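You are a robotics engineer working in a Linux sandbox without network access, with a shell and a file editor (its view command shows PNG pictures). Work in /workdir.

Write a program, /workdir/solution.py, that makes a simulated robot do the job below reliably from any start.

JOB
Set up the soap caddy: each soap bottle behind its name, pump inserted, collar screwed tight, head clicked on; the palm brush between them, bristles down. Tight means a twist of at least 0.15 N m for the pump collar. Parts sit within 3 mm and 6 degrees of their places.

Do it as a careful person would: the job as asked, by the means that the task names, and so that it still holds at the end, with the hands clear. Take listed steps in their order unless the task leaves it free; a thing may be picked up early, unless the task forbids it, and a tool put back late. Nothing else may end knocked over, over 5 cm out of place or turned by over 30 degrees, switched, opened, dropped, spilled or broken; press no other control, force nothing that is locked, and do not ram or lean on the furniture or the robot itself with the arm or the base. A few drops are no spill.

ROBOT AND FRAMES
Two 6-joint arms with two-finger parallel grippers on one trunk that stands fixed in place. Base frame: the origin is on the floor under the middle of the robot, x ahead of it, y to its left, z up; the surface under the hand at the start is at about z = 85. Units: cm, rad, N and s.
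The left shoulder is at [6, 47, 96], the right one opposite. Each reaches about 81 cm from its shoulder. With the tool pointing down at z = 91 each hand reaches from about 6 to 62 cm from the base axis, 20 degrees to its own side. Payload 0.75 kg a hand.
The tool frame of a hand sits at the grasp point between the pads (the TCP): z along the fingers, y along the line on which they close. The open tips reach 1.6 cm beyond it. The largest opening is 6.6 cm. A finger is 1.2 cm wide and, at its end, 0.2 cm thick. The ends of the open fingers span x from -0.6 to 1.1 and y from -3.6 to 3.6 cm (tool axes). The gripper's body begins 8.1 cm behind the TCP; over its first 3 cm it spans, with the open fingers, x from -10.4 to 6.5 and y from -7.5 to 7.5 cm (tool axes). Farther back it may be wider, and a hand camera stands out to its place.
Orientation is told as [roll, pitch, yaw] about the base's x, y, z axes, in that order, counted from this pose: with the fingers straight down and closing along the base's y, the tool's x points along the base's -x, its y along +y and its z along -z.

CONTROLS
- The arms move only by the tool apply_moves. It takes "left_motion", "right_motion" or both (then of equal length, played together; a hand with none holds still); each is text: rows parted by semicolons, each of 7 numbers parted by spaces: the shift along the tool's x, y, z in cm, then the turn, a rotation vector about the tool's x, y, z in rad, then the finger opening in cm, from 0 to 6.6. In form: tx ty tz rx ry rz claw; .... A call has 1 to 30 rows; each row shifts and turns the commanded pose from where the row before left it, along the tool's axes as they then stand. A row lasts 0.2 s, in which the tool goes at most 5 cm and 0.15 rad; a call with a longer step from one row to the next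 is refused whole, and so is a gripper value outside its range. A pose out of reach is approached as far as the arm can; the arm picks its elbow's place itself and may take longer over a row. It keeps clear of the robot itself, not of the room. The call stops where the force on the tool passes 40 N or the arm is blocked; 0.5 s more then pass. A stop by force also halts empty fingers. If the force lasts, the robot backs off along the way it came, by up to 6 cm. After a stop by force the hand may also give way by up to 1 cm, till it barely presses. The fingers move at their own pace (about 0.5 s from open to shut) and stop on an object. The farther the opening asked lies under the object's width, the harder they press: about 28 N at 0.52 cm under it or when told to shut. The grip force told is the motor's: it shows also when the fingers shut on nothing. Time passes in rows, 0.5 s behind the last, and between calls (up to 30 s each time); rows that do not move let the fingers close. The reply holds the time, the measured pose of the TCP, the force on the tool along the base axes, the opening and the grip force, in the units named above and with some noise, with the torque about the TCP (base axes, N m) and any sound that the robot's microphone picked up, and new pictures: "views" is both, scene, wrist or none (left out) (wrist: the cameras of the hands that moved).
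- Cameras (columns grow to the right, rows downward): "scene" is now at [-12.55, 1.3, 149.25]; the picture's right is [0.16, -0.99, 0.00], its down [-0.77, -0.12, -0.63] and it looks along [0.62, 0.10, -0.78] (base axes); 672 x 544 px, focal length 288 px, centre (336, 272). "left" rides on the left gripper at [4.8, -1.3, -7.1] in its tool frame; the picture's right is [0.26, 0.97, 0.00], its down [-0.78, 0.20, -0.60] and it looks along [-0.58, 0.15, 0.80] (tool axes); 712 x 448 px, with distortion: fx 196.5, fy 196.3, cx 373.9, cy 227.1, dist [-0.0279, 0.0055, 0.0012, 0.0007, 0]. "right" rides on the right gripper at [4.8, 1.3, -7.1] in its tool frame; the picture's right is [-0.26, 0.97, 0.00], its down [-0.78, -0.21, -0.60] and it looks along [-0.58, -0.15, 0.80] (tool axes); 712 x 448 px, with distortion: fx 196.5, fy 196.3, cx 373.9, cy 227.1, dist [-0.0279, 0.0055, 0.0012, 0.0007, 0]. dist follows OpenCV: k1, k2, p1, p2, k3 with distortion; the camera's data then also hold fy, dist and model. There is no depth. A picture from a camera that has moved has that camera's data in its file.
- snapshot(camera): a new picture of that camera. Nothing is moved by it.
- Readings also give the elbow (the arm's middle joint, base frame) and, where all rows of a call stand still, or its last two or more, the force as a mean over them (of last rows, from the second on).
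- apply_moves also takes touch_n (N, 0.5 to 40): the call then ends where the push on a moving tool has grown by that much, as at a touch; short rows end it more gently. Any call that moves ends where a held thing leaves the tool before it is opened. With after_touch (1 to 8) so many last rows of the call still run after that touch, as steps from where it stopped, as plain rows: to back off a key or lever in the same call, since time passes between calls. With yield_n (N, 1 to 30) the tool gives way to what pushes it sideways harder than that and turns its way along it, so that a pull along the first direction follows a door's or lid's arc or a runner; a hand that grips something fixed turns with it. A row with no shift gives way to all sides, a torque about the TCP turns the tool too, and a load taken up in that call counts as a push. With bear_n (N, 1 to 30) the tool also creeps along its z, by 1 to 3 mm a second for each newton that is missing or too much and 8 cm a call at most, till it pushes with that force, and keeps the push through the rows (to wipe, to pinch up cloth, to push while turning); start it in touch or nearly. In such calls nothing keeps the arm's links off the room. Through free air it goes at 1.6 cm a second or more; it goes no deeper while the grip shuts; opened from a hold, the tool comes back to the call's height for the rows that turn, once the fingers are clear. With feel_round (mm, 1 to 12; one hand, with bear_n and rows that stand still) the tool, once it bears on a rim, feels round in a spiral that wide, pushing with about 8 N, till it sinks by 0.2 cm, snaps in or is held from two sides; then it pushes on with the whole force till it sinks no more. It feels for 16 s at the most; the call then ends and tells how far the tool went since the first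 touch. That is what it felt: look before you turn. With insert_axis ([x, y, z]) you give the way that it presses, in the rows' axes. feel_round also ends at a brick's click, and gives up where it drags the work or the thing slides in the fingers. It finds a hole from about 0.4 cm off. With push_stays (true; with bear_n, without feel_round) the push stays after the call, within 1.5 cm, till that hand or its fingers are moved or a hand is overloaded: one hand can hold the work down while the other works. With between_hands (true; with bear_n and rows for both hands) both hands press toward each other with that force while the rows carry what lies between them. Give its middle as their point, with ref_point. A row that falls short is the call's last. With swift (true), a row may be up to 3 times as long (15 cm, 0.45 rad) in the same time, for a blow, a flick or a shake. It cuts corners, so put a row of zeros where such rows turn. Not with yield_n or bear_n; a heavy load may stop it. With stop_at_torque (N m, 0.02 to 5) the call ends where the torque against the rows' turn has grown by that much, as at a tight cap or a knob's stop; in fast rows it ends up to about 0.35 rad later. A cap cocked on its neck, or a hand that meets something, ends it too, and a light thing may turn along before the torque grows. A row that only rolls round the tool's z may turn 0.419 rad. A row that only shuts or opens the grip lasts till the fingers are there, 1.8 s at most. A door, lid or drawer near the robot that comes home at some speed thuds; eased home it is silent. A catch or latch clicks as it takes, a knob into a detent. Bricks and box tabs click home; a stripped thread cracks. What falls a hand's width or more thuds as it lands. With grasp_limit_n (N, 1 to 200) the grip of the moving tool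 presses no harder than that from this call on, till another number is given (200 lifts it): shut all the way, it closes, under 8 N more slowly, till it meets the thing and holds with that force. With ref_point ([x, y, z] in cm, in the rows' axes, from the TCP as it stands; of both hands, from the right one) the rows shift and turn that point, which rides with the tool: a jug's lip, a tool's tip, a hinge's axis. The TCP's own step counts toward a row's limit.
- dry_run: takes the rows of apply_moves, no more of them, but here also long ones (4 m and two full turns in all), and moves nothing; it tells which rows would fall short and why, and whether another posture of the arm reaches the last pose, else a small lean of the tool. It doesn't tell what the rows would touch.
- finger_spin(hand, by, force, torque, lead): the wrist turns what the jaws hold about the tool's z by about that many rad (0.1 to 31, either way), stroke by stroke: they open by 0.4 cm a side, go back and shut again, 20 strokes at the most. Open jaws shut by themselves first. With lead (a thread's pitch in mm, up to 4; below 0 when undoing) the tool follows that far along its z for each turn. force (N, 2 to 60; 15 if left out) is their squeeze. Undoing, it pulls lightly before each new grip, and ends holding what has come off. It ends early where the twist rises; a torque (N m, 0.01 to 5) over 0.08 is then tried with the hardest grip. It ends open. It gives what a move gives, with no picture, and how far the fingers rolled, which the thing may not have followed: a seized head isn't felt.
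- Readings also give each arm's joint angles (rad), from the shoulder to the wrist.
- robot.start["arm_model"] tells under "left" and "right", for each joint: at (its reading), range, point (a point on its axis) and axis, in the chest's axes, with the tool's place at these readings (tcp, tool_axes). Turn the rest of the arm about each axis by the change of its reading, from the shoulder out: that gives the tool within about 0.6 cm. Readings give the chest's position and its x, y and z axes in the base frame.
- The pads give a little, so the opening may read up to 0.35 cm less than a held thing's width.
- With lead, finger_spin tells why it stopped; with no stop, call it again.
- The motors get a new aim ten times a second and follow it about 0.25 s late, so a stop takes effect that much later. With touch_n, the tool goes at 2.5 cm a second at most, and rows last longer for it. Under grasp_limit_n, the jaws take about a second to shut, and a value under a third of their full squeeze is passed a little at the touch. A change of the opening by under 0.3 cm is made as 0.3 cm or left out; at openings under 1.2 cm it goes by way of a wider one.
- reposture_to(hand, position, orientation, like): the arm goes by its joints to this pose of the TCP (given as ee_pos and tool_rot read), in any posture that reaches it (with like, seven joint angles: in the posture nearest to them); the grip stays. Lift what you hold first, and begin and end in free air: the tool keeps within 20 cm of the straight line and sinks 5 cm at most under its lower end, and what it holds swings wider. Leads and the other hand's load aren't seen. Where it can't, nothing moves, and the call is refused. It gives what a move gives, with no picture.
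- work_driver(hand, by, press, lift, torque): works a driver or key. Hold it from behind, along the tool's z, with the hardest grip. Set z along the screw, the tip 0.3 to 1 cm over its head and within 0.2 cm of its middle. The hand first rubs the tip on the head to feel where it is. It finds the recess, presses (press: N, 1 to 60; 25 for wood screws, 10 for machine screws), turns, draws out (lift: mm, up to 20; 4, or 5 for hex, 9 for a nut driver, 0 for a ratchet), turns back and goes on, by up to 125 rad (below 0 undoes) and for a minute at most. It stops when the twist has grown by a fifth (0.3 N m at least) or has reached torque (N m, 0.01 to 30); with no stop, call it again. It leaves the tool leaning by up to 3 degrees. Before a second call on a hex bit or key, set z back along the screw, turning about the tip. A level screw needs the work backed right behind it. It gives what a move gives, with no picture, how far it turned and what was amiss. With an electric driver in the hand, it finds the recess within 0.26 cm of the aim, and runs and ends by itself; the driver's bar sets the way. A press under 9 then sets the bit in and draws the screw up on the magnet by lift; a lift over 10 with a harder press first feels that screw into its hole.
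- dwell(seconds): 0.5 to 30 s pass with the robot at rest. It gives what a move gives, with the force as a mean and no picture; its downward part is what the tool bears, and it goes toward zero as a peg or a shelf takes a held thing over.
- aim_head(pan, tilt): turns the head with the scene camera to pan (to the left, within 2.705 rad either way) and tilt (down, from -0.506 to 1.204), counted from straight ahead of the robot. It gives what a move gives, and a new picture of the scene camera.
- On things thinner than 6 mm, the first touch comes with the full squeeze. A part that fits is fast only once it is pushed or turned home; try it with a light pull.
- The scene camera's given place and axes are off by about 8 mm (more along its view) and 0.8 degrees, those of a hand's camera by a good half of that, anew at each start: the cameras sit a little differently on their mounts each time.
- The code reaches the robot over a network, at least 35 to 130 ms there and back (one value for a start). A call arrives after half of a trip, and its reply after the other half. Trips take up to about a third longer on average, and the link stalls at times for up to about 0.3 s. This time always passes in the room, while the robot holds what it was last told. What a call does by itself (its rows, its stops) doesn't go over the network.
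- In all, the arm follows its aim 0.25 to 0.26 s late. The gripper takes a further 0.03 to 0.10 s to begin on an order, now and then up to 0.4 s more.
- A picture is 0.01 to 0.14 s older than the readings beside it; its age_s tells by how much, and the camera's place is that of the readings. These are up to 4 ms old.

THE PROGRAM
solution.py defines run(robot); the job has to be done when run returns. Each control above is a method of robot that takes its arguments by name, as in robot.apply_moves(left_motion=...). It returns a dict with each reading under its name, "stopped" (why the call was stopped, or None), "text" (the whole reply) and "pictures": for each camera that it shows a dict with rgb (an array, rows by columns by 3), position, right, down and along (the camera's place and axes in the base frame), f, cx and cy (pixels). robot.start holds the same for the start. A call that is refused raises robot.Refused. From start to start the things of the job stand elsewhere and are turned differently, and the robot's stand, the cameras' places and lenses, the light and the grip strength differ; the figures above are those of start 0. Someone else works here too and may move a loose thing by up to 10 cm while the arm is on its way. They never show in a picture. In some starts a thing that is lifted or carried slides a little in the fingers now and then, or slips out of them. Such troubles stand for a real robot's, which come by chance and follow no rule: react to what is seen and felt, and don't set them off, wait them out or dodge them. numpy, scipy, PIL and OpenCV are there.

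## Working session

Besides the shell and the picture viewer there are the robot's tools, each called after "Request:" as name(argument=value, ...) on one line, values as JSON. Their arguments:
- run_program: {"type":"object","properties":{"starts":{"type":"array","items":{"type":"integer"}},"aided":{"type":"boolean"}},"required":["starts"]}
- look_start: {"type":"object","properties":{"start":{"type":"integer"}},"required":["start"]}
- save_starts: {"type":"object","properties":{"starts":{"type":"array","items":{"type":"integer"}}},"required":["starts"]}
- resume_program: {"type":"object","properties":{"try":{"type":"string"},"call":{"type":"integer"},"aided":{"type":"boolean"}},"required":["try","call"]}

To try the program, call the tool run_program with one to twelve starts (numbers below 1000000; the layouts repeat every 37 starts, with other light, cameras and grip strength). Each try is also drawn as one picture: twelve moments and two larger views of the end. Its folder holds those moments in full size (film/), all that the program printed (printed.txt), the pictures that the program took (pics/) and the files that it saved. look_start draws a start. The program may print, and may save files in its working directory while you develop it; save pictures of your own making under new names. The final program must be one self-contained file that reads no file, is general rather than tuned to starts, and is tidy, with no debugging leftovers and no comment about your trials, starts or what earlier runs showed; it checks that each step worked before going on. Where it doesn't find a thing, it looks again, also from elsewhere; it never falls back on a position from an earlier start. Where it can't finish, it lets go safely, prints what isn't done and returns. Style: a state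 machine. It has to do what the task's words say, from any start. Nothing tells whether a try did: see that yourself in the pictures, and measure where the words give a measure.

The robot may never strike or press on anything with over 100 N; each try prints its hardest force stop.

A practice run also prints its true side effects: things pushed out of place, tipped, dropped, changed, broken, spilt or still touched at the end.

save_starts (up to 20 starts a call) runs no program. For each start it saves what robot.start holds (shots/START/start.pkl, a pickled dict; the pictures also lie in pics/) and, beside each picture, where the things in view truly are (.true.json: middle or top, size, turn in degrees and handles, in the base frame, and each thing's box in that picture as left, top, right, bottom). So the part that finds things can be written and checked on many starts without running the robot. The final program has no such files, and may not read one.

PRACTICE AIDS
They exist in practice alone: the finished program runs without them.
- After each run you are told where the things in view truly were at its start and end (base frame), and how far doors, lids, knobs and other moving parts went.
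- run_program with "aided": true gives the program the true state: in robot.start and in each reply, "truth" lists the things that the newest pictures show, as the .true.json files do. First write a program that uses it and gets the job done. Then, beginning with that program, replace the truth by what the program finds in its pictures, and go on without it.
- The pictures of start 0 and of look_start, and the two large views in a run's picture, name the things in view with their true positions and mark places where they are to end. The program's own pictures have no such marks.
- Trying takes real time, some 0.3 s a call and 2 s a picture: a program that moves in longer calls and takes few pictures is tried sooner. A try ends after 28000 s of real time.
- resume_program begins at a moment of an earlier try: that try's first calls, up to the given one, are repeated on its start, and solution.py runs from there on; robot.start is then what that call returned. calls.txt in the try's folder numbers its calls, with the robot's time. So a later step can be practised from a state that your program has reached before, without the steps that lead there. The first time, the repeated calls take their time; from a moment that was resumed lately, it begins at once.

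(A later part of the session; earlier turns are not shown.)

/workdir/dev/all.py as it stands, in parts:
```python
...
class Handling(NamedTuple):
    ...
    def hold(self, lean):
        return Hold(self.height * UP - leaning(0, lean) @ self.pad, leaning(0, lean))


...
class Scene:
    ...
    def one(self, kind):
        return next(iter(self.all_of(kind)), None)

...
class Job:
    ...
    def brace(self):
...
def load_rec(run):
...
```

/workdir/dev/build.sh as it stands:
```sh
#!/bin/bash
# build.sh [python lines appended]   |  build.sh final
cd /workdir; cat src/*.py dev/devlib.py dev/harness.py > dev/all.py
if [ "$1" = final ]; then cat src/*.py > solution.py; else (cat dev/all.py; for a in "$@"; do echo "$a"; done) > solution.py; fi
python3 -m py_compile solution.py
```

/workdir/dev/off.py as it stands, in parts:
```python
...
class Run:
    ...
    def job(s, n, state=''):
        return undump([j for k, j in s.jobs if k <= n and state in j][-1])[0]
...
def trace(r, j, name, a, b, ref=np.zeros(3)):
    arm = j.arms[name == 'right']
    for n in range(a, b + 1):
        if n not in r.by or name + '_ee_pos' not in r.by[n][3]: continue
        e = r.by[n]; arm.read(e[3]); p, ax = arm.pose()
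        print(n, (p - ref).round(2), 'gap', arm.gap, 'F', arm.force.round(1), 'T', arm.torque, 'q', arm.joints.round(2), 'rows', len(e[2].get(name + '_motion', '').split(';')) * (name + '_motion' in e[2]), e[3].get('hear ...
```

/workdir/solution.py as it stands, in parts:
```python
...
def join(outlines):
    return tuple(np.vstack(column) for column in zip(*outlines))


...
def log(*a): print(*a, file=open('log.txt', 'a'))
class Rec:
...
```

Request:
run_program(starts=[0,2,4,5,6,7,8,9,10,12,13,14], aided=true)

```text
start 0: the program ran to its end; ended at 737 s after 419 calls; force stops 0; side effects: none; picture: runs/024_start0/film.png
truly, at the start (base frame, cm): soap caddy middle [52.2, -3.5, 86.5], turned -84.0 degrees; dish soap bottle middle [38.5, 20.4, 90.8], turned -57.0 degrees; pump insert middle [50.1, -21.5, 91.9], turned -82.0 degrees; hand soap bottle middle [50.5, 20.9, 90.8], turned 12.0 degrees; pump insert middle [50.9, -27.1, 91.9], turned -82.0 degrees; palm brush middle [64.3, -27.0, 88.7], turned 76.0 degrees; pump collar middle [51.4, 12.3, 85.9], turned -120.0 degrees; pump head middle [37.3, 3.9, 86.1], turned -91.0 degrees; pump collar middle [39.4, -1.5, 85.9], turned -80.0 degrees; pump head middle [37.2, -17.8, 86.1], turned -24.0 degrees; pump stand middle [50.5, -24.3, 89.7], turned -82.0 degrees; scrubbing brush middle [65.7, 18.1, 89.2], turned -20.0 degrees; dish cloth middle [71.2, -8.2, 85.3], its own corners [[57.5, 4.0, 85.5], [58.8, -20.9, 85.3], [83.8, -20.0, 85.5], [82.7, 5.0, 85.4]], 100% lying open
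truly, at the end (base frame, cm): soap caddy middle [52.1, -3.4, 86.5], turned -82.0 degrees; dish soap bottle middle [51.1, 3.9, 91.6], turned -57.0 degrees; pump insert middle [51.1, 3.9, 94.9], turned -50.0 degrees; hand soap bottle middle [53.2, -10.9, 91.6], turned 20.0 degrees; pump insert middle [53.2, -10.9, 94.9], turned -82.0 degrees; palm brush middle [64.3, -27.0, 88.7], turned 76.0 degrees; pump collar middle [53.2, -10.9, 97.5], turned 51.0 degrees; pump head middle [37.3, 3.9, 86.1], turned -91.0 degrees; pump collar middle [51.1, 3.9, 97.1], turned -76.0 degrees; pump head middle [37.2, -17.8, 86.1], turned -24.0 degrees; pump stand middle [50.4, -24.1, 89.7], turned -82.0 degrees; dish cloth middle [71.2, -8.2, 85.3], its own corners [[57.5, 4.0, 85.5], [58.8, -20.9, 85.3], [83.8, -20.0, 85.5], [82.7, 5.0, 85.4]], 100% lying open; rice cooker heat dial middle [78.3, -26.0, 90.2], turned to 210.0 degrees (shut 210.0, open 0.0); scrubbing brush middle [65.7, 18.1, 89.2], turned -20.0 degrees; rice cooker lid middle [91.3, -26.0, 106.5], turned -90.0 degrees; rice cooker middle [91.3, -26.0, 94.5], turned -90.0 degrees
truly, parts that move: rice cooker heat dial turns from 210 (shut) to 0 (open) degrees: 210 at the start, 210 to 210 on the way, 210 at the end
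Setback in CARRY: the left hand fell short
Setback in SEAT: the right hand fell short
Setback in SCREW: the fingers did not close on the collar
Setback in SURVEY: the left hand fell short

start 2: the program ran to its end; ended at 982 s after 566 calls; force stops 0; side effects: none; picture: runs/024_start2/film.png
truly, at the start (base frame, cm): soap caddy middle [44.8, -3.3, 86.5], turned -83.0 degrees; dish soap bottle middle [46.9, 31.8, 90.8], turned -47.0 degrees; pump insert middle [34.4, -23.8, 91.9], turned -100.0 degrees; hand soap bottle middle [42.9, 17.6, 90.8], turned -85.0 degrees; pump insert middle [33.5, -29.3, 91.9], turned -100.0 degrees; palm brush middle [50.4, -25.5, 88.7], turned 11.0 degrees; pump collar middle [34.3, 4.7, 85.9], turned 156.0 degrees; pump head middle [30.9, -8.0, 86.1], turned -176.0 degrees; pump collar middle [35.7, 17.6, 85.9], turned 26.0 degrees; pump head middle [31.1, -13.9, 86.1], turned -78.0 degrees; pump stand middle [34.0, -26.5, 89.7], turned -100.0 degrees; scrubbing brush middle [60.7, 18.1, 89.2], turned -20.0 degrees; dish cloth middle [66.2, -8.2, 85.3], its own corners [[52.5, 4.0, 85.5], [53.8, -20.9, 85.3], [78.8, -19.9, 85.5], [77.7, 5.0, 85.4]], 100% lying open; sink stopper middle [59.0, 30.0, 86.9], turned -90.0 degrees
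truly, at the end (base frame, cm): soap caddy middle [44.8, -3.2, 86.5], turned -83.0 degrees; dish soap bottle middle [43.8, 4.3, 91.6], turned -78.0 degrees; pump insert middle [43.7, 4.2, 94.9], turned -2.0 degrees; hand soap bottle middle [45.7, -10.7, 91.6], turned -18.0 degrees; pump insert middle [45.7, -10.6, 94.9], turned -96.0 degrees; palm brush middle [44.8, -3.2, 89.5], turned -89.0 degrees; pump collar middle [43.8, 4.3, 97.1], turned 154.0 degrees; pump head middle [43.1, 5.2, 100.9], turned -150.0 degrees; pump collar middle [45.7, -10.7, 97.1], turned 21.0 degrees; pump head middle [46.7, -10.0, 100.8], turned 121.0 degrees; pump stand middle [33.9, -26.7, 89.7], turned -100.0 degrees; sink stopper middle [59.0, 30.0, 86.9], turned -90.0 degrees
truly, parts that move: rice cooker heat dial turns from 210 (shut) to 0 (open) degrees: 210 at the start, 210 to 210 on the way, 210 at the end; left store cupboard door turns from 0 (shut) to 108 (open) degrees: 0 at the start, 0 to 0 on the way, 0 at the end; right store cupboard door turns from 0 (shut) to 108 (open) degrees: 0 at the start, 0 to 0 on the way, 0 at the end
Setback in CARRY: the seat of the head is not where it was seen

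start 4: the program ran to its end; ended at 943 s after 533 calls; force stops 0; side effects: none; picture: runs/024_start4/film.png
truly, at the start (base frame, cm): soap caddy middle [46.3, -4.2, 86.5], turned -98.0 degrees; dish soap bottle middle [34.8, 18.0, 90.8], turned 76.0 degrees; pump insert middle [45.6, -24.3, 91.9], turned -102.0 degrees; hand soap bottle middle [46.3, 12.8, 90.8], turned 97.0 degrees; pump insert middle [44.4, -29.8, 91.9], turned -102.0 degrees; palm brush middle [35.2, -37.7, 88.7], turned -173.0 degrees; pump collar middle [31.3, -0.8, 85.9], turned -72.0 degrees; pump head middle [36.4, -6.8, 86.1], turned -89.0 degrees; pump collar middle [34.5, 11.1, 85.9], turned -100.0 degrees; pump head middle [33.9, -14.2, 86.1], turned 110.0 degrees; pump stand middle [45.0, -27.1, 89.7], turned -102.0 degrees; scrubbing brush middle [60.7, 18.1, 89.2], turned -20.0 degrees
truly, at the end (base frame, cm): soap caddy middle [46.2, -4.4, 86.5], turned -97.0 degrees; dish soap bottle middle [47.2, 3.1, 91.6], turned 79.0 degrees; pump insert middle [47.2, 3.0, 94.9], turned -7.0 degrees; hand soap bottle middle [45.4, -11.9, 91.6], turned 172.0 degrees; pump insert middle [45.3, -11.9, 94.9], turned -88.0 degrees; palm brush middle [46.3, -4.6, 89.5], turned 67.0 degrees; pump collar middle [45.4, -11.9, 97.1], turned -103.0 degrees; pump head middle [46.3, 3.8, 100.9], turned -130.0 degrees; pump collar middle [47.2, 3.1, 97.1], turned -120.0 degrees; pump head middle [46.2, -11.1, 100.9], turned 128.0 degrees; pump stand middle [44.9, -27.1, 89.7], turned -103.0 degrees; sink stopper middle [59.0, 30.0, 86.9], turned -90.0 degrees
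truly, parts that move: rice cooker heat dial turns from 210 (shut) to 0 (open) degrees: 210 at the start, 210 to 210 on the way, 210 at the end; left store cupboard door turns from 0 (shut) to 108 (open) degrees: 0 at the start, 0 to 0 on the way, 0 at the end; right store cupboard door turns from 0 (shut) to 108 (open) degrees: 0 at the start, 0 to 0 on the way, 0 at the end
Setback in BRACE: the right hand fell short
Setback in SURVEY: the left hand fell short
Setback in SURVEY: the left hand fell short

start 5: the program ran to its end; ended at 182 s after 86 calls; force stops 0; side effects: none; picture: runs/024_start5/film.png
truly, at the start (base frame, cm): soap caddy middle [52.4, 6.4, 86.5], turned 89.0 degrees; dish soap bottle middle [38.5, 34.2, 90.8], turned -89.0 degrees; pump insert middle [52.4, -15.5, 91.9], turned -90.0 degrees; hand soap bottle middle [50.0, 28.1, 90.8], turned 128.0 degrees; pump insert middle [52.4, -21.1, 91.9], turned -90.0 degrees; palm brush middle [38.2, -22.2, 88.7], turned 131.0 degrees; pump collar middle [40.8, 8.0, 85.9], turned -119.0 degrees; pump head middle [42.7, 15.0, 86.1], turned -109.0 degrees; pump collar middle [36.0, 19.4, 85.9], turned -88.0 degrees; pump head middle [41.3, -7.4, 86.1], turned 106.0 degrees; pump stand middle [52.4, -18.3, 89.7], turned -90.0 degrees
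truly, at the end (base frame, cm): soap caddy middle [52.4, 6.4, 86.5], turned 89.0 degrees; dish soap bottle middle [38.5, 34.2, 90.8], turned -89.0 degrees; pump insert middle [52.4, -15.5, 91.9], turned -90.0 degrees; hand soap bottle middle [52.5, 13.9, 91.6], turned 111.0 degrees; pump insert middle [52.4, -21.1, 91.9], turned -90.0 degrees; palm brush middle [38.2, -22.2, 88.7], turned 131.0 degrees; pump collar middle [40.8, 8.0, 85.9], turned -119.0 degrees; pump head middle [42.7, 15.0, 86.1], turned -109.0 degrees; pump head middle [41.3, -7.4, 86.1], turned 106.0 degrees; pump stand middle [52.4, -18.3, 89.7], turned -90.0 degrees; rice cooker heat dial middle [78.3, -16.0, 90.2], turned to 210.0 degrees (shut 210.0, open 0.0); dish cloth middle [71.2, 1.8, 85.3], its own corners [[57.5, 14.0, 85.5], [58.8, -10.9, 85.3], [83.8, -9.9, 85.5], [82.7, 15.0, 85.4]], 100% lying open; rice cooker lid middle [91.3, -16.0, 106.5], turned -90.0 degrees; rice cooker middle [91.3, -16.0, 94.5], turned -90.0 degrees
truly, parts that move: rice cooker heat dial turns from 210 (shut) to 0 (open) degrees: 210 at the start, 210 to 210 on the way, 210 at the end
on=about_z(angle)) for angle in turns], (radius, radius))
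  File "solution.py", line 675, in search
    outline = trial.moved(group.mean(0)).outline(view, step=max(2.5 * pixel, shape.radius / 10))
  File "solution.py", line 595, in outline
    points, tangents, outward = (part @ self.axes.T for part in self.shape.outline(self.local(view.position), step))
                                                                ~~~~~~~~~~~~~~~~~~^^^^^^^^^^^^^^^^^^^^^^^^^^^^^^^^^
  File "solution.py", line 461, in outline
    points, tangents, outward = join(parts + list(revolved_outline(self.profile, eye, step)))
    ^^^^^^^^^^^^^^^^^^^^^^^^^
ValueError: not enough values to unpack (expected 3, got 0)

start 6: the program ran to its end; ended at 1288 s after 794 calls; force stops 0; side effects: none; picture: runs/024_start6/film.png
truly, at the start (base frame, cm): soap caddy middle [52.4, 10.6, 86.5], turned -87.0 degrees; dish soap bottle middle [46.6, 36.5, 90.8], turned -48.0 degrees; pump insert middle [54.6, -5.3, 91.9], turned -86.0 degrees; hand soap bottle middle [48.8, 26.6, 90.8], turned 74.0 degrees; pump insert middle [54.9, -10.8, 91.9], turned -86.0 degrees; palm brush middle [44.7, -11.2, 88.7], turned -111.0 degrees; pump collar middle [41.9, 15.5, 85.9], turned -83.0 degrees; pump head middle [38.8, 9.2, 86.1], turned -71.0 degrees; pump collar middle [37.4, 26.7, 85.9], turned 93.0 degrees; pump head middle [38.2, -3.5, 86.1], turned 134.0 degrees; pump stand middle [54.7, -8.1, 89.7], turned -86.0 degrees; scrubbing brush middle [65.7, 33.1, 89.2], turned -20.0 degrees
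truly, at the end (base frame, cm): soap caddy middle [52.4, 10.6, 86.5], turned -87.0 degrees; dish soap bottle middle [52.1, 18.1, 91.6], turned -72.0 degrees; pump insert middle [52.1, 18.2, 94.9], turned -11.0 degrees; hand soap bottle middle [52.7, 3.1, 91.6], turned 28.0 degrees; pump insert middle [52.7, 3.1, 94.9], turned -156.0 degrees; palm brush middle [52.5, 10.5, 89.5], turned -61.0 degrees; pump collar middle [52.7, 3.1, 97.1], turned -124.0 degrees; pump head middle [51.0, 18.8, 100.9], turned -120.0 degrees; pump collar middle [52.1, 18.1, 97.1], turned 49.0 degrees; pump head middle [52.2, 4.1, 100.9], turned -155.0 degrees; sink stopper middle [64.0, 45.0, 86.9], turned -90.0 degrees; scrubbing brush middle [65.7, 33.1, 89.2], turned -20.0 degrees
truly, parts that move: rice cooker heat dial turns from 210 (shut) to 0 (open) degrees: 210 at the start, 210 to 210 on the way, 210 at the end; left store cupboard door turns from 0 (shut) to 108 (open) degrees: 0 at the start, 0 to 0 on the way, 0 at the end; right store cupboard door turns from 0 (shut) to 108 (open) degrees: 0 at the start, 0 to 0 on the way, 0 at the end
Setback in SEAT: the head does not go in

start 7: the program ran to its end; ended at 934 s after 549 calls; force stops 0; side effects: none; picture: runs/024_start7/film.png
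truly, at the start (base frame, cm): soap caddy middle [43.3, 4.7, 86.5], turned 90.0 degrees; dish soap bottle middle [36.5, 28.8, 90.8], turned -68.0 degrees; pump insert middle [44.0, -14.7, 91.9], turned -94.0 degrees; hand soap bottle middle [44.8, 25.0, 90.8], turned -66.0 degrees; pump insert middle [43.6, -20.2, 91.9], turned -94.0 degrees; palm brush middle [52.7, -18.6, 88.7], turned -30.0 degrees; pump collar middle [35.8, 11.6, 85.9], turned -59.0 degrees; pump head middle [35.0, 2.8, 86.1], turned -89.0 degrees; pump collar middle [33.9, 19.9, 85.9], turned -80.0 degrees; pump head middle [32.0, -7.0, 86.1], turned -107.0 degrees; pump stand middle [43.8, -17.4, 89.7], turned -94.0 degrees; scrubbing brush middle [60.7, 28.1, 89.2], turned -20.0 degrees
truly, at the end (base frame, cm): soap caddy middle [43.4, 4.4, 86.5], turned 88.0 degrees; dish soap bottle middle [43.2, -3.1, 91.6], turned -101.0 degrees; pump insert middle [43.4, 12.0, 94.9], turned 10.0 degrees; hand soap bottle middle [43.5, 12.0, 91.6], turned 37.0 degrees; pump insert middle [43.2, -3.1, 94.9], turned -78.0 degrees; palm brush middle [52.7, -18.6, 88.7], turned -30.0 degrees; pump collar middle [43.5, 12.0, 97.1], turned -87.0 degrees; pump head middle [35.0, 2.8, 86.1], turned -89.0 degrees; pump collar middle [43.2, -3.1, 97.1], turned 131.0 degrees; pump head middle [42.6, 12.7, 101.0], turned -132.0 degrees; green sink strainer middle [68.6, 67.6, 81.8], turned -90.0 degrees; cream soup bowl middle [89.2, 37.8, 92.4], turned -90.0 degrees; cream soup bowl middle [89.2, 37.8, 93.7], turned -90.0 degrees; sink stopper middle [59.0, 40.0, 86.9], turned -90.0 degrees; cream soup bowl middle [89.1, 37.8, 95.1], turned -90.0 degrees; cream soup bowl middle [89.2, 37.7, 96.4], turned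 -90.0 degrees
truly, parts that move: rice cooker heat dial turns from 210 (shut) to 0 (open) degrees: 210 at the start, 210 to 210 on the way, 210 at the end; left store cupboard door turns from 0 (shut) to 108 (open) degrees: 0 at the start, 0 to 0 on the way, 0 at the end; right store cupboard door turns from 0 (shut) to 108 (open) degrees: 0 at the start, 0 to 0 on the way, 0 at the end; green box clasp turns from 0 (shut) to 150 (open) degrees: 150 at the start, 150 to 150 on the way, 150 at the end
Setback in SURVEY: the right hand fell short
Setback in SURVEY: the left hand fell short
Setback in CARRY: the seat of the head is not where it was seen
Setback in PICK: the head is not where it was seen

start 8: the program ran to its end; ended at 364 s after 197 calls; force stops 0; side effects: none; picture: runs/024_start8/film.png
truly, at the start (base frame, cm): soap caddy middle [46.0, 9.7, 86.5], turned -94.0 degrees; dish soap bottle middle [44.6, 45.2, 90.8], turned -52.0 degrees; pump insert middle [41.5, -10.0, 91.9], turned -80.0 degrees; hand soap bottle middle [45.2, 28.2, 90.8], turned -86.0 degrees; pump insert middle [42.5, -15.6, 91.9], turned -80.0 degrees; palm brush middle [34.3, -10.9, 88.7], turned 90.0 degrees; pump collar middle [32.4, 17.4, 85.9], turned -3.0 degrees; pump head middle [37.3, 9.4, 86.1], turned -90.0 degrees; pump collar middle [37.2, 24.6, 85.9], turned -91.0 degrees; pump head middle [34.7, 0.1, 86.1], turned 23.0 degrees; pump stand middle [42.0, -12.8, 89.7], turned -80.0 degrees; scrubbing brush middle [60.7, 33.1, 89.2], turned -20.0 degrees
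truly, at the end (base frame, cm): soap caddy middle [46.1, 9.7, 86.5], turned -95.0 degrees; dish soap bottle middle [46.6, 17.2, 91.6], turned -92.0 degrees; pump insert middle [46.6, 17.3, 94.9], turned -82.0 degrees; hand soap bottle middle [45.2, 28.2, 90.8], turned -86.0 degrees; pump insert middle [42.4, -15.6, 91.9], turned -79.0 degrees; palm brush middle [34.3, -10.9, 88.7], turned 90.0 degrees; pump collar middle [46.6, 17.2, 97.5], turned 141.0 degrees; pump head middle [37.3, 9.4, 86.1], turned -90.0 degrees; pump collar middle [37.2, 24.6, 85.9], turned -91.0 degrees; pump head middle [34.7, 0.1, 86.1], turned 23.0 degrees; pump stand middle [41.9, -12.8, 89.7], turned -79.0 degrees; dish cloth middle [66.2, 6.8, 85.3], its own corners [[52.5, 19.0, 85.5], [53.8, -5.9, 85.3], [78.8, -5.0, 85.5], [77.7, 20.0, 85.4]], 100% lying open; scrubbing brush middle [60.7, 33.1, 89.2], turned -20.0 degrees; rice cooker heat dial middle [73.3, -11.0, 90.2], turned to 210.0 degrees (shut 210.0, open 0.0); sink stopper middle [59.0, 45.0, 86.9], turned -90.0 degrees
truly, parts that move: rice cooker heat dial turns from 210 (shut) to 0 (open) degrees: 210 at the start, 210 to 210 on the way, 210 at the end
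Setback in BRACE: the right hand fell short
Setback in BRACE: the right hand fell short
Setback in SCREW: the fingers did not close on the collar
Setback in BRACE: the right hand fell short

start 9: the program ran to its end; ended at 991 s after 596 calls; force stops 0; side effects: none; picture: runs/024_start9/film.png
truly, at the start (base frame, cm): soap caddy middle [49.2, -3.5, 86.5], turned -88.0 degrees; dish soap bottle middle [46.7, 32.7, 90.8], turned -103.0 degrees; pump insert middle [51.7, -19.6, 91.9], turned -72.0 degrees; hand soap bottle middle [43.7, 15.6, 90.8], turned 154.0 degrees; pump insert middle [53.5, -24.9, 91.9], turned -72.0 degrees; palm brush middle [37.8, -30.7, 88.7], turned 130.0 degrees; pump collar middle [40.8, 1.3, 85.9], turned -101.0 degrees; pump head middle [37.4, -4.6, 86.1], turned -66.0 degrees; pump collar middle [36.1, 8.0, 85.9], turned -125.0 degrees; pump head middle [40.0, -16.3, 86.1], turned -161.0 degrees; pump stand middle [52.6, -22.3, 89.7], turned -72.0 degrees; scrubbing brush middle [65.7, 18.1, 89.2], turned -20.0 degrees
truly, at the end (base frame, cm): soap caddy middle [49.1, -3.6, 86.5], turned -87.0 degrees; dish soap bottle middle [48.7, 3.8, 91.6], turned -123.0 degrees; pump insert middle [48.7, 3.9, 94.9], turned -28.0 degrees; hand soap bottle middle [49.5, -11.1, 91.6], turned 163.0 degrees; pump insert middle [49.5, -11.2, 94.9], turned -41.0 degrees; palm brush middle [49.2, -3.6, 89.5], turned 80.0 degrees; pump collar middle [48.7, 3.8, 97.1], turned -116.0 degrees; pump head middle [48.3, -11.6, 100.9], turned -71.0 degrees; pump collar middle [49.5, -11.1, 97.1], turned -155.0 degrees; pump head middle [47.9, 3.1, 100.9], turned -48.0 degrees; pump stand middle [52.7, -22.4, 89.7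], turned -72.0 degrees
truly, parts that move: rice cooker heat dial turns from 210 (shut) to 0 (open) degrees: 210 at the start, 210 to 210 on the way, 210 at the end; left store cupboard door turns from 0 (shut) to 108 (open) degrees: 0 at the start, 0 to 0 on the way, 0 at the end; right store cupboard door turns from 0 (shut) to 108 (open) degrees: 0 at the start, 0 to 0 on the way, 0 at the end
Setback in CARRY: the left hand fell short
Setback in CARRY: stopped in row 7 (left hand): the held thing left the tool; the commanded pose is now the measured one

start 10: the program ran to its end; ended at 974 s after 595 calls; force stops 0; side effects: none; picture: runs/024_start10/film.png
truly, at the start (base frame, cm): soap caddy middle [48.0, 2.2, 86.5], turned -90.0 degrees; dish soap bottle middle [32.3, 23.8, 90.8], turned 95.0 degrees; pump insert middle [42.7, -19.1, 91.9], turned -89.0 degrees; hand soap bottle middle [46.4, 17.6, 90.8], turned -89.0 degrees; pump insert middle [42.8, -24.7, 91.9], turned -89.0 degrees; palm brush middle [52.2, -30.1, 88.7], turned -177.0 degrees; pump collar middle [34.4, 5.8, 85.9], turned -119.0 degrees; pump head middle [34.9, -4.9, 86.1], turned 83.0 degrees; pump collar middle [38.9, 20.2, 85.9], turned -92.0 degrees; pump head middle [32.1, -12.2, 86.1], turned -122.0 degrees; pump stand middle [42.7, -21.9, 89.7], turned -89.0 degrees; scrubbing brush middle [60.7, 23.1, 89.2], turned -20.0 degrees
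truly, at the end (base frame, cm): soap caddy middle [47.9, 2.1, 86.5], turned -90.0 degrees; dish soap bottle middle [47.9, 9.6, 91.6], turned 93.0 degrees; pump insert middle [47.9, 9.7, 94.9], turned 5.0 degrees; hand soap bottle middle [47.8, -5.4, 91.6], turned -118.0 degrees; pump insert middle [47.9, -5.3, 94.9], turned -91.0 degrees; palm brush middle [54.0, -25.0, 88.9], turned -170.0 degrees; pump collar middle [47.9, 9.6, 97.1], turned -123.0 degrees; pump head middle [49.0, 9.0, 100.8], turned 59.0 degrees; pump collar middle [47.8, -5.4, 97.1], turned 133.0 degrees; pump head middle [47.1, -6.2, 101.0], turned -40.0 degrees; pump stand middle [42.8, -21.8, 89.7], turned -88.0 degrees; rice cooker heat dial middle [73.3, -21.0, 90.2], turned to 210.0 degrees (shut 210.0, open 0.0); rice cooker lid middle [86.3, -21.0, 106.5], turned -90.0 degrees; dish cloth middle [66.2, -3.2, 85.3], its own corners [[52.5, 9.0, 85.5], [53.8, -15.9, 85.3], [78.8, -14.9, 85.5], [77.7, 10.0, 85.4]], 100% lying open; rice cooker middle [86.3, -21.0, 94.5], turned -90.0 degrees; sink stopper middle [59.0, 35.0, 86.9], turned -90.0 degrees
truly, parts that move: rice cooker heat dial turns from 210 (shut) to 0 (open) degrees: 210 at the start, 210 to 210 on the way, 210 at the end; left store cupboard door turns from 0 (shut) to 108 (open) degrees: 0 at the start, 0 to 0 on the way, 0 at the end; right store cupboard door turns from 0 (shut) to 108 (open) degrees: 0 at the start, 0 to 0 on the way, 0 at the end
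Setback in BRACE: the right hand fell short
Setback in SCREW: the fingers did not close on the collar
Setback in SURVEY: the left hand fell short
Setback in CARRY: stopped in row 6 (right hand): the held thing left the tool; the commanded pose is now the measured one

start 12: the program ran to its end; ended at 250 s after 102 calls; force stops 0; side effects: none; picture: runs/024_start12/film.png
truly, at the start (base frame, cm): soap caddy middle [45.8, 9.3, 86.5], turned -103.0 degrees; dish soap bottle middle [38.3, 36.3, 90.8], turned 48.0 degrees; pump insert middle [34.5, -10.7, 91.9], turned -61.0 degrees; hand soap bottle middle [41.2, 27.2, 90.8], turned 165.0 degrees; pump insert middle [37.3, -15.6, 91.9], turned -61.0 degrees; palm brush middle [54.9, -15.1, 88.7], turned 3.0 degrees; pump collar middle [32.0, 8.9, 85.9], turned -119.0 degrees; pump head middle [34.5, 1.2, 86.1], turned -106.0 degrees; pump collar middle [33.6, 19.6, 85.9], turned -71.0 degrees; pump head middle [35.3, -3.9, 86.1], turned -95.0 degrees; pump stand middle [35.9, -13.2, 89.7], turned -61.0 degrees; scrubbing brush middle [60.7, 28.1, 89.2], turned -20.0 degrees; sink stopper middle [59.0, 40.0, 86.9], turned -90.0 degrees; dish cloth middle [66.2, 1.8, 85.3], its own corners [[52.5, 14.0, 85.5], [53.8, -10.9, 85.3], [78.8, -9.9, 85.5], [77.7, 15.0, 85.4]], 100% lying open
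truly, at the end (base frame, cm): soap caddy middle [45.8, 9.3, 86.5], turned -103.0 degrees; dish soap bottle middle [44.4, 31.4, 87.6], turned 61.0 degrees; pump insert middle [34.5, -10.7, 91.9], turned -61.0 degrees; hand soap bottle middle [41.1, 27.3, 90.8], turned 165.0 degrees; pump insert middle [37.3, -15.6, 91.9], turned -61.0 degrees; palm brush middle [54.9, -15.1, 88.7], turned 3.0 degrees; pump collar middle [32.0, 8.9, 85.9], turned -119.0 degrees; pump head middle [34.5, 1.2, 86.1], turned -106.0 degrees; pump collar middle [33.6, 19.6, 85.9], turned -71.0 degrees; pump head middle [35.3, -3.9, 86.1], turned -95.0 degrees; sink stopper middle [59.0, 40.0, 86.9], turned -90.0 degrees; scrubbing brush middle [61.0, 28.1, 89.2], turned -20.0 degrees; pump stand middle [35.9, -13.2, 89.7], turned -61.0 degrees
truly, parts that move: rice cooker heat dial turns from 210 (shut) to 0 (open) degrees: 210 at the start, 210 to 210 on the way, 210 at the end; green box clasp turns from 0 (shut) to 150 (open) degrees: 14 at the start, 14 to 14 on the way, 14 at the end; green box clasp turns from 0 (shut) to 150 (open) degrees: 150 at the start, 150 to 150 on the way, 150 at the end; green box clasp turns from 0 (shut) to 150 (open) degrees: 14 at the start, 14 to 14 on the way, 14 at the end
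Setback in CARRY: stopped in row 5 (left hand): the held thing left the tool; the commanded pose is now the measured one
Setback in PICK: the dish bottle is not where it was seen
Setback in PICK: the dish bottle is not where it was seen
Setback in SEEK: no dish bottle is in sight

start 13: the program ran to its end; ended at 165 s after 79 calls; force stops 0; side effects: none; picture: runs/024_start13/film.png
truly, at the start (base frame, cm): soap caddy middle [50.2, 7.6, 86.5], turned -95.0 degrees; dish soap bottle middle [41.4, 33.4, 90.8], turned 25.0 degrees; pump insert middle [54.5, -11.1, 91.9], turned -103.0 degrees; hand soap bottle middle [51.2, 24.8, 90.8], turned -90.0 degrees; pump insert middle [53.2, -16.6, 91.9], turned -103.0 degrees; palm brush middle [37.8, -16.3, 88.7], turned 32.0 degrees; pump collar middle [36.2, 12.4, 85.9], turned 179.0 degrees; pump head middle [39.4, 2.3, 86.1], turned 64.0 degrees; pump collar middle [41.8, 17.6, 85.9], turned 74.0 degrees; pump head middle [40.6, -9.0, 86.1], turned -171.0 degrees; pump stand middle [53.9, -13.8, 89.7], turned -103.0 degrees
truly, at the end (base frame, cm): soap caddy middle [50.2, 7.6, 86.5], turned -95.0 degrees; dish soap bottle middle [51.0, 15.1, 91.6], turned 15.0 degrees; pump insert middle [54.5, -11.1, 91.9], turned -103.0 degrees; hand soap bottle middle [51.2, 24.8, 90.8], turned -90.0 degrees; pump insert middle [53.2, -16.6, 91.9], turned -103.0 degrees; palm brush middle [37.8, -16.3, 88.7], turned 32.0 degrees; pump collar middle [36.2, 12.4, 85.9], turned 179.0 degrees; pump head middle [39.4, 2.3, 86.1], turned 64.0 degrees; pump head middle [40.6, -9.0, 86.1], turned -171.0 degrees; pump stand middle [53.9, -13.8, 89.7], turned -103.0 degrees; dish cloth middle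 [71.2, 1.8, 85.3], its own corners [[57.5, 14.0, 85.5], [58.8, -10.9, 85.3], [83.8, -10.0, 85.5], [82.7, 15.0, 85.4]], 100% lying open; rice cooker heat dial middle [78.3, -16.0, 90.2], turned to 210.0 degrees (shut 210.0, open 0.0); rice cooker middle [91.3, -16.0, 94.5], turned -90.0 degrees; rice cooker lid middle [91.3, -16.0, 106.5], turned -90.0 degrees
truly, parts that move: rice cooker heat dial turns from 210 (shut) to 0 (open) degrees: 210 at the start, 210 to 210 on the way, 210 at the end
on=about_z(angle)) for angle in turns], (radius, radius))
  File "solution.py", line 675, in search
    outline = trial.moved(group.mean(0)).outline(view, step=max(2.5 * pixel, shape.radius / 10))
  File "solution.py", line 595, in outline
    points, tangents, outward = (part @ self.axes.T for part in self.shape.outline(self.local(view.position), step))
                                                                ~~~~~~~~~~~~~~~~~~^^^^^^^^^^^^^^^^^^^^^^^^^^^^^^^^^
  File "solution.py", line 461, in outline
    points, tangents, outward = join(parts + list(revolved_outline(self.profile, eye, step)))
    ^^^^^^^^^^^^^^^^^^^^^^^^^
ValueError: not enough values to unpack (expected 3, got 0)

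start 14: the program ran to its end; ended at 698 s after 391 calls; force stops 0; side effects: none; picture: runs/024_start14/film.png
truly, at the start (base frame, cm): soap caddy middle [57.7, 0.6, 86.5], turned -92.0 degrees; dish soap bottle middle [52.2, 33.7, 90.8], turned -64.0 degrees; pump insert middle [47.9, -15.9, 91.9], turned -69.0 degrees; hand soap bottle middle [54.5, 19.7, 90.8], turned -105.0 degrees; pump insert middle [49.9, -21.1, 91.9], turned -69.0 degrees; palm brush middle [73.5, -25.2, 88.7], turned 178.0 degrees; pump collar middle [40.6, 8.8, 85.9], turned -96.0 degrees; pump head middle [46.2, -1.8, 86.1], turned -178.0 degrees; pump collar middle [46.1, 12.5, 85.9], turned -165.0 degrees; pump head middle [48.9, -8.3, 86.1], turned -102.0 degrees; pump stand middle [48.9, -18.5, 89.7], turned -69.0 degrees
truly, at the end (base frame, cm): soap caddy middle [57.9, 0.5, 86.5], turned -93.0 degrees; dish soap bottle middle [58.3, 8.0, 91.6], turned -75.0 degrees; pump insert middle [58.3, 8.0, 94.9], turned -53.0 degrees; hand soap bottle middle [57.6, -7.1, 91.6], turned -110.0 degrees; pump insert middle [49.8, -21.1, 91.9], turned -70.0 degrees; palm brush middle [73.5, -25.2, 88.7], turned 178.0 degrees; pump collar middle [40.6, 8.8, 85.9], turned -96.0 degrees; pump head middle [46.2, -1.8, 86.1], turned -178.0 degrees; pump collar middle [58.3, 8.0, 97.1], turned 100.0 degrees; pump head middle [48.9, -8.3, 86.1], turned -102.0 degrees; sink stopper middle [69.0, 35.0, 86.9], turned -90.0 degrees; scrubbing brush middle [70.7, 23.1, 89.2], turned -20.0 degrees; pump stand middle [48.8, -18.6, 89.7], turned -68.0 degrees
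truly, parts that move: rice cooker heat dial turns from 210 (shut) to 0 (open) degrees: 210 at the start, 210 to 210 on the way, 210 at the end; left store cupboard door turns from 0 (shut) to 108 (open) degrees: 0 at the start, 0 to 0 on the way, 0 at the end; green box clasp turns from 0 (shut) to 150 (open) degrees: 14 at the start, 14 to 14 on the way, 14 at the end
Setback in SURVEY: the left hand fell short
Setback in PICK: stopped in row 6 (right hand): the held thing left the tool; the commanded pose is now the measured one
Setback in PICK: the insert is not where it was seen
Setback in SEEK: no insert is in sight
```

```bash
cd /workdir/dev && cat > u12.py <<'E'
from off import *
for d in sorted(glob.glob('/workdir/runs/%03d_start*'%int(sys.argv[1]))):
    rec=load_rec(d)
    for k,(n,name,kw,rep) in enumerate(rec):
        if n and 'out of reach' in rep['text']:
            h='left' if 'left_motion' in kw else 'right'
            prev=[e for e in rec[:k] if h+'_joint angles' in e[3]][-1][3]
            print(d[-7:],n,h,len(kw[h+'_motion'].split(';')),np.round(prev[h+'_joint angles'],2),np.round(rep[h+'_joint angles'],2),[l[:170] for l in rep['text'].split('\n') if 'out of reach' in l])
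E
python3 u12.py 24
```

```text
_start0 56 left 11 [ 0.67 -0.02  0.    2.    0.05  0.69 -0.07] [ 0.69  0.97  0.    0.32  0.03  1.4  -0.02] ['left hand out of reach, approached as far as the arm can: row 11 (row 11: the arm is stretched; short by 0.3 cm and 0.0 rad)']
_start0 93 right 22 [ 1.12  0.57  0.    0.97 -0.86  0.75  1.  ] [ 1.02  0.54  0.    1.14  0.7   0.   -0.6 ] ["right hand out of reach, approached as far as the arm can: row 14 (row 14: the arm can't take that pose from this posture; short by 2.1 cm and 0.105 rad)"]
_start0 419 left 30 [ 1.1   0.85  0.    1.16  1.35 -0.76 -1.12] [ 0.8   0.19  0.    1.61  0.6  -0.03 -0.42] ["left hand out of reach, approached as far as the arm can: row 12 (row 12: the arm can't take that pose from this posture; short by 1.2 cm and 0.052 rad)"]
start10 149 right 29 [ 0.13 -0.48  0.    1.74  0.03  1.54 -0.04] [ 0.52  0.32  0.    1.49 -0.86  0.02  0.63] ["right hand out of reach, approached as far as the arm can: row 18 (row 18: the arm can't take that pose from this posture; short by 1.1 cm and 0.052 rad)"]
start10 450 left 25 [ 1.02  0.56  0.    1.73  0.67 -0.64 -0.45] [ 0.79  0.06  0.    1.92  0.29 -0.01 -0.11] ["left hand out of reach, approached as far as the arm can: row 10 (row 10: the arm can't take that pose from this posture; short by 0.8 cm and 0.052 rad)"]
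start14 346 left 25 [ 0.97  0.78  0.    1.48  0.6  -0.86 -0.41] [ 0.68  0.34  0.    1.57  0.26 -0.01 -0.12] ["left hand out of reach, approached as far as the arm can: row 9 (row 9: the arm can't take that pose from this posture; short by 0.9 cm and 0.052 rad)"]
_start4 337 right 21 [ 0.15 -0.44  0.    1.69  0.03  1.62 -0.01] [ 0.38  1.    0.    0.25  0.85  2.08 -1.52] ['right hand out of reach, approached as far as the arm can: row 21 (row 21: the arm is stretched; short by 0.8 cm and 0.052 rad)']
_start4 341 left 26 [ 1.12  0.66  0.    1.56  0.67 -0.59 -0.51] [ 0.88  0.13  0.    1.82  0.35 -0.   -0.22] ["left hand out of reach, approached as far as the arm can: row 10 (row 10: the arm can't take that pose from this posture; short by 0.9 cm and 0.052 rad)"]
_start4 436 left 26 [ 1.14  0.62  0.    1.62  0.66 -0.61 -0.51] [ 0.88  0.1   0.    1.85  0.38 -0.   -0.25] ["left hand out of reach, approached as far as the arm can: row 10 (row 10: the arm can't take that pose from this posture; short by 0.9 cm and 0.052 rad)"]
_start7 245 right 29 [ 1.27  0.71  0.    1.46  1.13 -0.77 -0.86] [ 0.92  0.34  0.    1.55  0.58 -0.02 -0.4 ] ["right hand out of reach, approached as far as the arm can: row 10 (row 10: the arm can't take that pose from this posture; short by 1.1 cm and 0.052 rad)"]
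_start7 446 left 25 [ 1.13  0.43  0.    2.01  0.59 -0.81 -0.45] [ 0.84 -0.08  0.    2.08  0.17 -0.03 -0.09] ["left hand out of reach, approached as far as the arm can: row 10 (row 10: the arm can't take that pose from this posture; short by 1.1 cm and 0.052 rad)"]
_start8 156 right 30 [ 0.16 -0.46  0.    1.71  0.02  1.57 -0.01] [ 0.77  0.57  0.    1.31 -0.96  0.02  0.83] ["right hand out of reach, approached as far as the arm can: row 24 (row 24: the arm can't take that pose from this posture; short by 1.2 cm and 0.052 rad)"]
_start8 159 right 30 [ 0.16 -0.43  0.    1.69  0.    1.61 -0.02] [ 0.77  0.58  0.    1.31 -1.    0.02  0.87] ["right hand out of reach, approached as far as the arm can: row 24 (row 24: the arm can't take that pose from this posture; short by 1.1 cm and 0.052 rad)"]
_start8 197 right 29 [ 0.14 -0.44  0.    1.7   0.02  1.62 -0.04] [ 0.96  0.59  0.    1.3   0.86  0.02 -0.78] ["right hand out of reach, approached as far as the arm can: row 23 (row 23: the arm can't take that pose from this posture; short by 1.0 cm and 0.052 rad)"]
_start9 240 left 19 [ 0.69  0.13  0.    2.28  0.01 -0.53 -0.04] [ 0.84  0.09  0.    2.   -0.2  -0.    0.26] ["left hand out of reach, approached as far as the arm can: row 9 (row 9: the arm can't take that pose from this posture; short by 0.9 cm and 0.052 rad)"]
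```

```bash
cd /workdir && for s in 0 8 10; do echo "== $s"; grep -v "   fit" runs/024_start$s/log.txt | grep -B9 -A1 "did not close on the collar" | cut -c1-210; done
```

```text
== 0
  [398] follow right [ 52.5  -10.93  98.06] yaw 169 3.3 F [5.19 2.33 1.52] T [ 0.06 -0.18  0.12] [ 0.08  0.04 -0.09] 
  [400] grip right 5.0 5.0
  [402] grip right 0 3.3
  [403] follow right [ 52.47 -11.08  98.14] yaw 168 3.3 F [5.54 3.02 1.08] T [ 0.08 -0.08  0.1 ] [ 0.07 -0.06 -0.07] 
  [405] grip right 5.0 5.0
  [407] grip right 0 3.33
  [408] follow right [ 52.42 -10.98  98.22] yaw 168 3.33 F [4.11 1.4  2.13] T [ 0.01 -0.16  0.09] [ 0.    0.02 -0.03] 
  [410] grip right 5.0 5.03
  [412] grip right 0 4.28
  SETBACK the fingers did not close on the collar ['screw:1778']
[412] RECOVER tighten the collar of the hand bottle t=725.7 cpu=38
== 8
  [172] follow left [46.92 17.54 98.03] yaw -46 3.3 F [-5.6   1.07  3.07] T [-0.09 -0.05  0.1 ] [0.03 0.05 0.04] 
  [174] grip left 5.0 5.0
  [176] grip left 0 3.34
  [177] follow left [47.03 17.56 98.05] yaw -46 3.34 F [-4.39  1.44  5.13] T [0.   0.06 0.11] [ 0.04  0.03 -0.03] 
  [179] grip left 5.0 5.04
  [181] grip left 0 3.34
  [182] follow left [46.94 17.48 97.99] yaw -46 3.34 F [-4.39  1.79  4.96] T [-0.18 -0.08  0.09] [ 0.13  0.08 -0.02] 
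  [184] grip left 5.0 5.04
  [186] grip left 0 4.24
  SETBACK the fingers did not close on the collar ['screw:1778']
[186] RECOVER tighten the collar of the dish bottle t=338.6 cpu=23
== 10
  [429] follow right [47.48 -5.51 98.25] yaw 155 3.32 F [4.18 2.82 2.53] T [0.11 0.   0.08] [ 0.08 -0.17 -0.03] 
  [431] grip right 5.0 5.02
  [433] grip right 0 3.3
  [434] follow right [47.46 -5.54 98.23] yaw 155 3.3 F [3.71 2.25 2.4 ] T [-0.06  0.22  0.1 ] [ 0.08 -0.2  -0.01] 
  [436] grip right 5.0 5.0
  [438] grip right 0 3.3
  [439] follow right [47.45 -5.5  98.23] yaw 155 3.3 F [4.01 2.52 3.01] T [0.04 0.14 0.07] [ 0.12 -0.11 -0.03] 
  [441] grip right 5.0 5.0
  [443] grip right 0 4.37
  SETBACK the fingers did not close on the collar ['screw:1778']
[443] RECOVER tighten the collar of the hand bottle t=737.4 cpu=33
```

```bash
cd /workdir/dev && grep -v "   fit" ../runs/024_start10/log.txt | sed -n '/BRACE tighten the collar of the hand/,$p' | head -8 | cut -c1-200; cat > u13.py <<'E'
from off import *
r = Run(24, 10); j = r.job(443, 'SCREW'); t=j.twist
print(t.cost, t.brace.arm.name, np.degrees([t.brace.spin, t.turner.spin, t.last_spin]), np.arccos(-t.turner.hold.axes[2,2]))
b=j.scene.one('hand bottle'); print(b.foot)
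trace(r,j,'right',433,446, b.foot)
E
python3 u13.py
```

```text
[384] BRACE tighten the collar of the hand bottle t=None cpu=32
  [386] locate True 1 caddy:-1.6,1.9,-0.9 y0 hand bottle:-2.7,2.3,0.7
  [389] grip left 0 4.96
  [391] refine hand bottle:-2.7,3.6,-1.3
  [391] refine insert:-2.2,0.7,-2.2
[391] SCREW tighten the collar of the hand bottle t=640.2 cpu=33
  [393] grip right 0 3.3
  [394] follow right [47.56 -5.47 98.1 ] yaw 155 3.3 F [4.41 2.87 1.21] T [ 0.13 -0.05  0.04] [ 0.16 -0.13 -0.01] 
6.414868556077387 left [-37.141 115.038  65.038] 0.8
[47.842 -5.044 85.869]
433 [ 0.13 -0.39 12.41] gap 3.3 F [-1.9 -0.7  1.7] T [ 0.09  0.   -0.07] q [ 0.54  0.8   0.78  0.79  1.47 -1.52] rows 3  []
434 [-0.38 -0.49 12.36] gap 3.3 F [3.7 2.2 2.4] T [-0.06  0.22  0.1 ] q [ 0.68  0.39  1.5   0.57  0.58 -0.84] rows 15  []
435 [-0.39 -0.49 12.35] gap 3.3 F [ 1.8  1.6 -0.1] T [ 0.03 -0.03 -0.01] q [ 0.68  0.39  1.5   0.57  0.58 -0.84] rows 2  []
436 [-0.42 -0.5  12.35] gap 5.0 F [ 1.2  0.9 -0.5] T [ 0.01 -0.02 -0.04] q [ 0.68  0.39  1.5   0.57  0.58 -0.84] rows 3  []
437 [ 0.18 -0.32 12.43] gap 5.0 F [-4.8 -2.7 -1.4] T [ 0.05  0.02 -0.08] q [ 0.54  0.8   0.78  0.78  1.47 -1.51] rows 8  []
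438 [ 0.11 -0.33 12.5 ] gap 3.3 F [-4.8 -2.3 -0. ] T [-0.02  0.   -0.05] q [ 0.54  0.8   0.78  0.78  1.47 -1.51] rows 3  []
439 [-0.39 -0.45 12.36] gap 3.3 F [4.  2.5 3. ] T [0.04 0.14 0.07] q [ 0.68  0.39  1.5   0.58  0.57 -0.86] rows 15  []
440 [-0.4  -0.46 12.34] gap 3.3 F [ 1.   0.3 -0.5] T [ 0.11 -0.01  0.  ] q [ 0.68  0.39  1.5   0.57  0.57 -0.85] rows 2  []
441 [-0.41 -0.44 12.36] gap 5.0 F [ 0.9  1.  -0.1] T [ 0.01  0.03 -0.03] q [ 0.68  0.39  1.5   0.58  0.57 -0.85] rows 3  []
442 [ 0.14 -0.41 12.26] gap 5.0 F [-5.4 -2.7 -0.6] T [ 0.02 -0.01 -0.05] q [ 0.54  0.8   0.79  0.78  1.47 -1.52] rows 8  []
443 [ 0.1 -0.4 12.3] gap 4.37 F [-5.3 -2.9  0. ] T [-0.07  0.07  0.07] q [ 0.54  0.8   0.78  0.78  1.47 -1.52] rows 3  []
444 [ 0.12 -0.38 12.31] gap 4.37 F [-3.3 -2.   1.4] T [-0.08  0.1   0.  ] q [ 0.54  0.8   0.79  0.78  1.47 -1.52] rows 0  []
445 [ 0.14 -0.38 12.3 ] gap 4.37 F [-4.  -2.4  0.2] T [-0.04  0.09  0.03] q [ 0.54  0.8   0.78  0.78  1.47 -1.52] rows 0  []
446 [ 0.14 -0.38 12.3 ] gap 4.35 F [-4.5 -2.  -2.1] T [-0.06  0.13 -0.01] q [ 0.54  0.8   0.78  0.78  1.47 -1.52] rows 0  []
```

```bash
cd /workdir/dev && cat > u13.py <<'E'
from off import *
for st,ns,h in ((10,range(438,450),'right'),(8,range(184,191),'left')):
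    r = Run(24, st)
    for n in ns:
        e=r.by[n]; print(n, e[3].get('clock'), {k:v[-25:] for k,v in e[2].items()}, e[3].get(h+'_finger_gap'), e[3].get(h+'_finger_force'), e[3]['text'].split('\n')[-1][:150])
E
python3 u13.py
```

```text
438 727.9 {'right_motion': '0 0 0.00;0 0 0 0 0 0 0.00'} 3.3 27.9 head pan, tilt: [0.15, 0.85]
439 731.5 {'right_motion': '0 0.00000 0.00000 0.00000'} 3.3 28.5 head pan, tilt: [0.15, 0.85]
440 732.4 {'right_motion': '-0.00489 -0.00112 0.00000'} 3.3 28.0 head pan, tilt: [0.15, 0.85]
441 733.8 {'right_motion': '0 0 5.00;0 0 0 0 0 0 5.00'} 5.0 0.1 head pan, tilt: [0.15, 0.85]
442 736.0 {'right_motion': '0 0.00000 0.00000 5.00000'} 5.0 0.1 head pan, tilt: [0.15, 0.85]
443 737.4 {'right_motion': '0 0 0.00;0 0 0 0 0 0 0.00'} 4.37 27.7 head pan, tilt: [0.15, 0.85]
444 738.4 {'left_motion': '7 0.00372 0.00062 0.00000'} 4.37 27.8 head pan, tilt: [0.15, 0.85]
445 739.8 {'left_motion': '0 0 6.60;0 0 0 0 0 0 6.60'} 4.37 27.9 head pan, tilt: [0.15, 0.85]
446 741.1 {'left_motion': '7 0.00005 0.00028 6.60000'} 4.35 27.7 head pan, tilt: [0.15, 0.85]
447 742.1 {'right_motion': ' 0.00008 -0.00303 0.00000'} 4.37 27.4 head pan, tilt: [0.15, 0.85]
448 743.4 {'right_motion': '0 0 6.60;0 0 0 0 0 0 6.60'} 6.55 0.1 head pan, tilt: [0.15, 0.85]
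449 745.1 {'right_motion': ' -0.00167 0.01790 6.60000'} 6.55 0.2 head pan, tilt: [0.15, 0.85]
184 334.4 {'left_motion': '0 0 5.00;0 0 0 0 0 0 5.00'} 5.04 0.0 head pan, tilt: [0.096, 0.846]
185 337.2 {'left_motion': '0 0.00000 0.00000 5.00000'} 5.04 0.0 head pan, tilt: [0.096, 0.846]
186 338.6 {'left_motion': '0 0 0.00;0 0 0 0 0 0 0.00'} 4.24 21.2 head pan, tilt: [0.096, 0.846]
187 339.6 {'left_motion': ' 0.00375 -0.00275 0.00000'} 4.24 21.3 head pan, tilt: [0.096, 0.846]
188 340.9 {'left_motion': '0 0 6.60;0 0 0 0 0 0 6.60'} 6.57 0.1 head pan, tilt: [0.096, 0.846]
189 342.5 {'left_motion': '-0.00015 -0.00023 6.60000'} 6.59 0.0 head pan, tilt: [0.096, 0.846]
190 343.5 {'right_motion': '9 0.00810 0.00017 0.00000'} 6.59 0.0 head pan, tilt: [0.096, 0.846]
```

```bash
cd /workdir && cat > dev/e10.py <<'E'
def run(robot):
    robot = Rec(robot)
    for g in (5.0, 0, 0, 5.0, 0):
        r = robot.apply_moves(left_motion=";".join([f"0 0 0 0 0 0 {g}"] * 3), views="both")
        log(g, r['left_finger_gap'], r['left_finger_force'], r['left_wrist_force'], r['left_ee_pos'], r['right_finger_gap'], [(t['name'], t['centre'], t.get('tilt')) for t in r['truth'] if t['name'] in ('pump collar', 'dish soap bottle') and abs(t['centre'][1] - 17) < 2 and t['centre'][2] > 88])
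    robot.snapshot(camera='right')
E
bash dev/build.sh; cat dev/e10.py >> solution.py
```

```text
(no output)
```

Request:
resume_program(try="runs/024_start8", call=185, aided=true)

```text
start 8: the program ran to its end; ended at 344 s after 6 calls; force stops 0; side effects: sc dish is still touched; sc collar0 is still touched; picture: runs/025_start8/film.png
truly, at the start (base frame, cm): soap caddy middle [46.0, 9.7, 86.5], turned -94.0 degrees; dish soap bottle middle [44.6, 45.2, 90.8], turned -52.0 degrees; pump insert middle [41.5, -10.0, 91.9], turned -80.0 degrees; hand soap bottle middle [45.2, 28.2, 90.8], turned -86.0 degrees; pump insert middle [42.5, -15.6, 91.9], turned -80.0 degrees; palm brush middle [34.3, -10.9, 88.7], turned 90.0 degrees; pump collar middle [32.4, 17.4, 85.9], turned -3.0 degrees; pump head middle [37.3, 9.4, 86.1], turned -90.0 degrees; pump collar middle [37.2, 24.6, 85.9], turned -91.0 degrees; pump head middle [34.7, 0.1, 86.1], turned 23.0 degrees; pump stand middle [42.0, -12.8, 89.7], turned -80.0 degrees; scrubbing brush middle [60.7, 33.1, 89.2], turned -20.0 degrees
truly, at the end (base frame, cm): soap caddy middle [46.1, 9.4, 86.5], turned -95.0 degrees; dish soap bottle middle [46.6, 16.7, 92.0], turned -104.0 degrees; pump insert middle [46.5, 16.6, 95.4], turned -88.0 degrees; hand soap bottle middle [45.2, 28.2, 90.8], turned -86.0 degrees; pump insert middle [42.4, -15.6, 91.9], turned -79.0 degrees; palm brush middle [34.3, -10.9, 88.7], turned 90.0 degrees; pump collar middle [46.4, 16.6, 97.9], turned 158.0 degrees; pump head middle [37.3, 9.4, 86.1], turned -90.0 degrees; pump collar middle [37.2, 24.6, 85.9], turned -91.0 degrees; pump head middle [34.7, 0.1, 86.1], turned 23.0 degrees;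 scrubbing brush middle [60.7, 33.1, 89.2], turned -20.0 degrees; dish cloth middle [66.2, 6.8, 85.3], its own corners [[52.5, 19.0, 85.5], [53.8, -5.9, 85.3], [78.8, -5.0, 85.5], [77.7, 20.0, 85.4]], 100% lying open; pump stand middle [41.9, -12.8, 89.7], turned -79.0 degrees; sink stopper middle [59.0, 45.0, 86.9], turned -90.0 degrees; rice cooker heat dial middle [73.3, -11.0, 90.2], turned to 210.0 degrees (shut 210.0, open 0.0); beaded rice bowl middle [89.2, 23.5, 92.8], turned -90.0 degrees
truly, parts that move: rice cooker heat dial turns from 210 (shut) to 0 (open) degrees: 210 at the start, 210 to 210 on the way, 210 at the end
```

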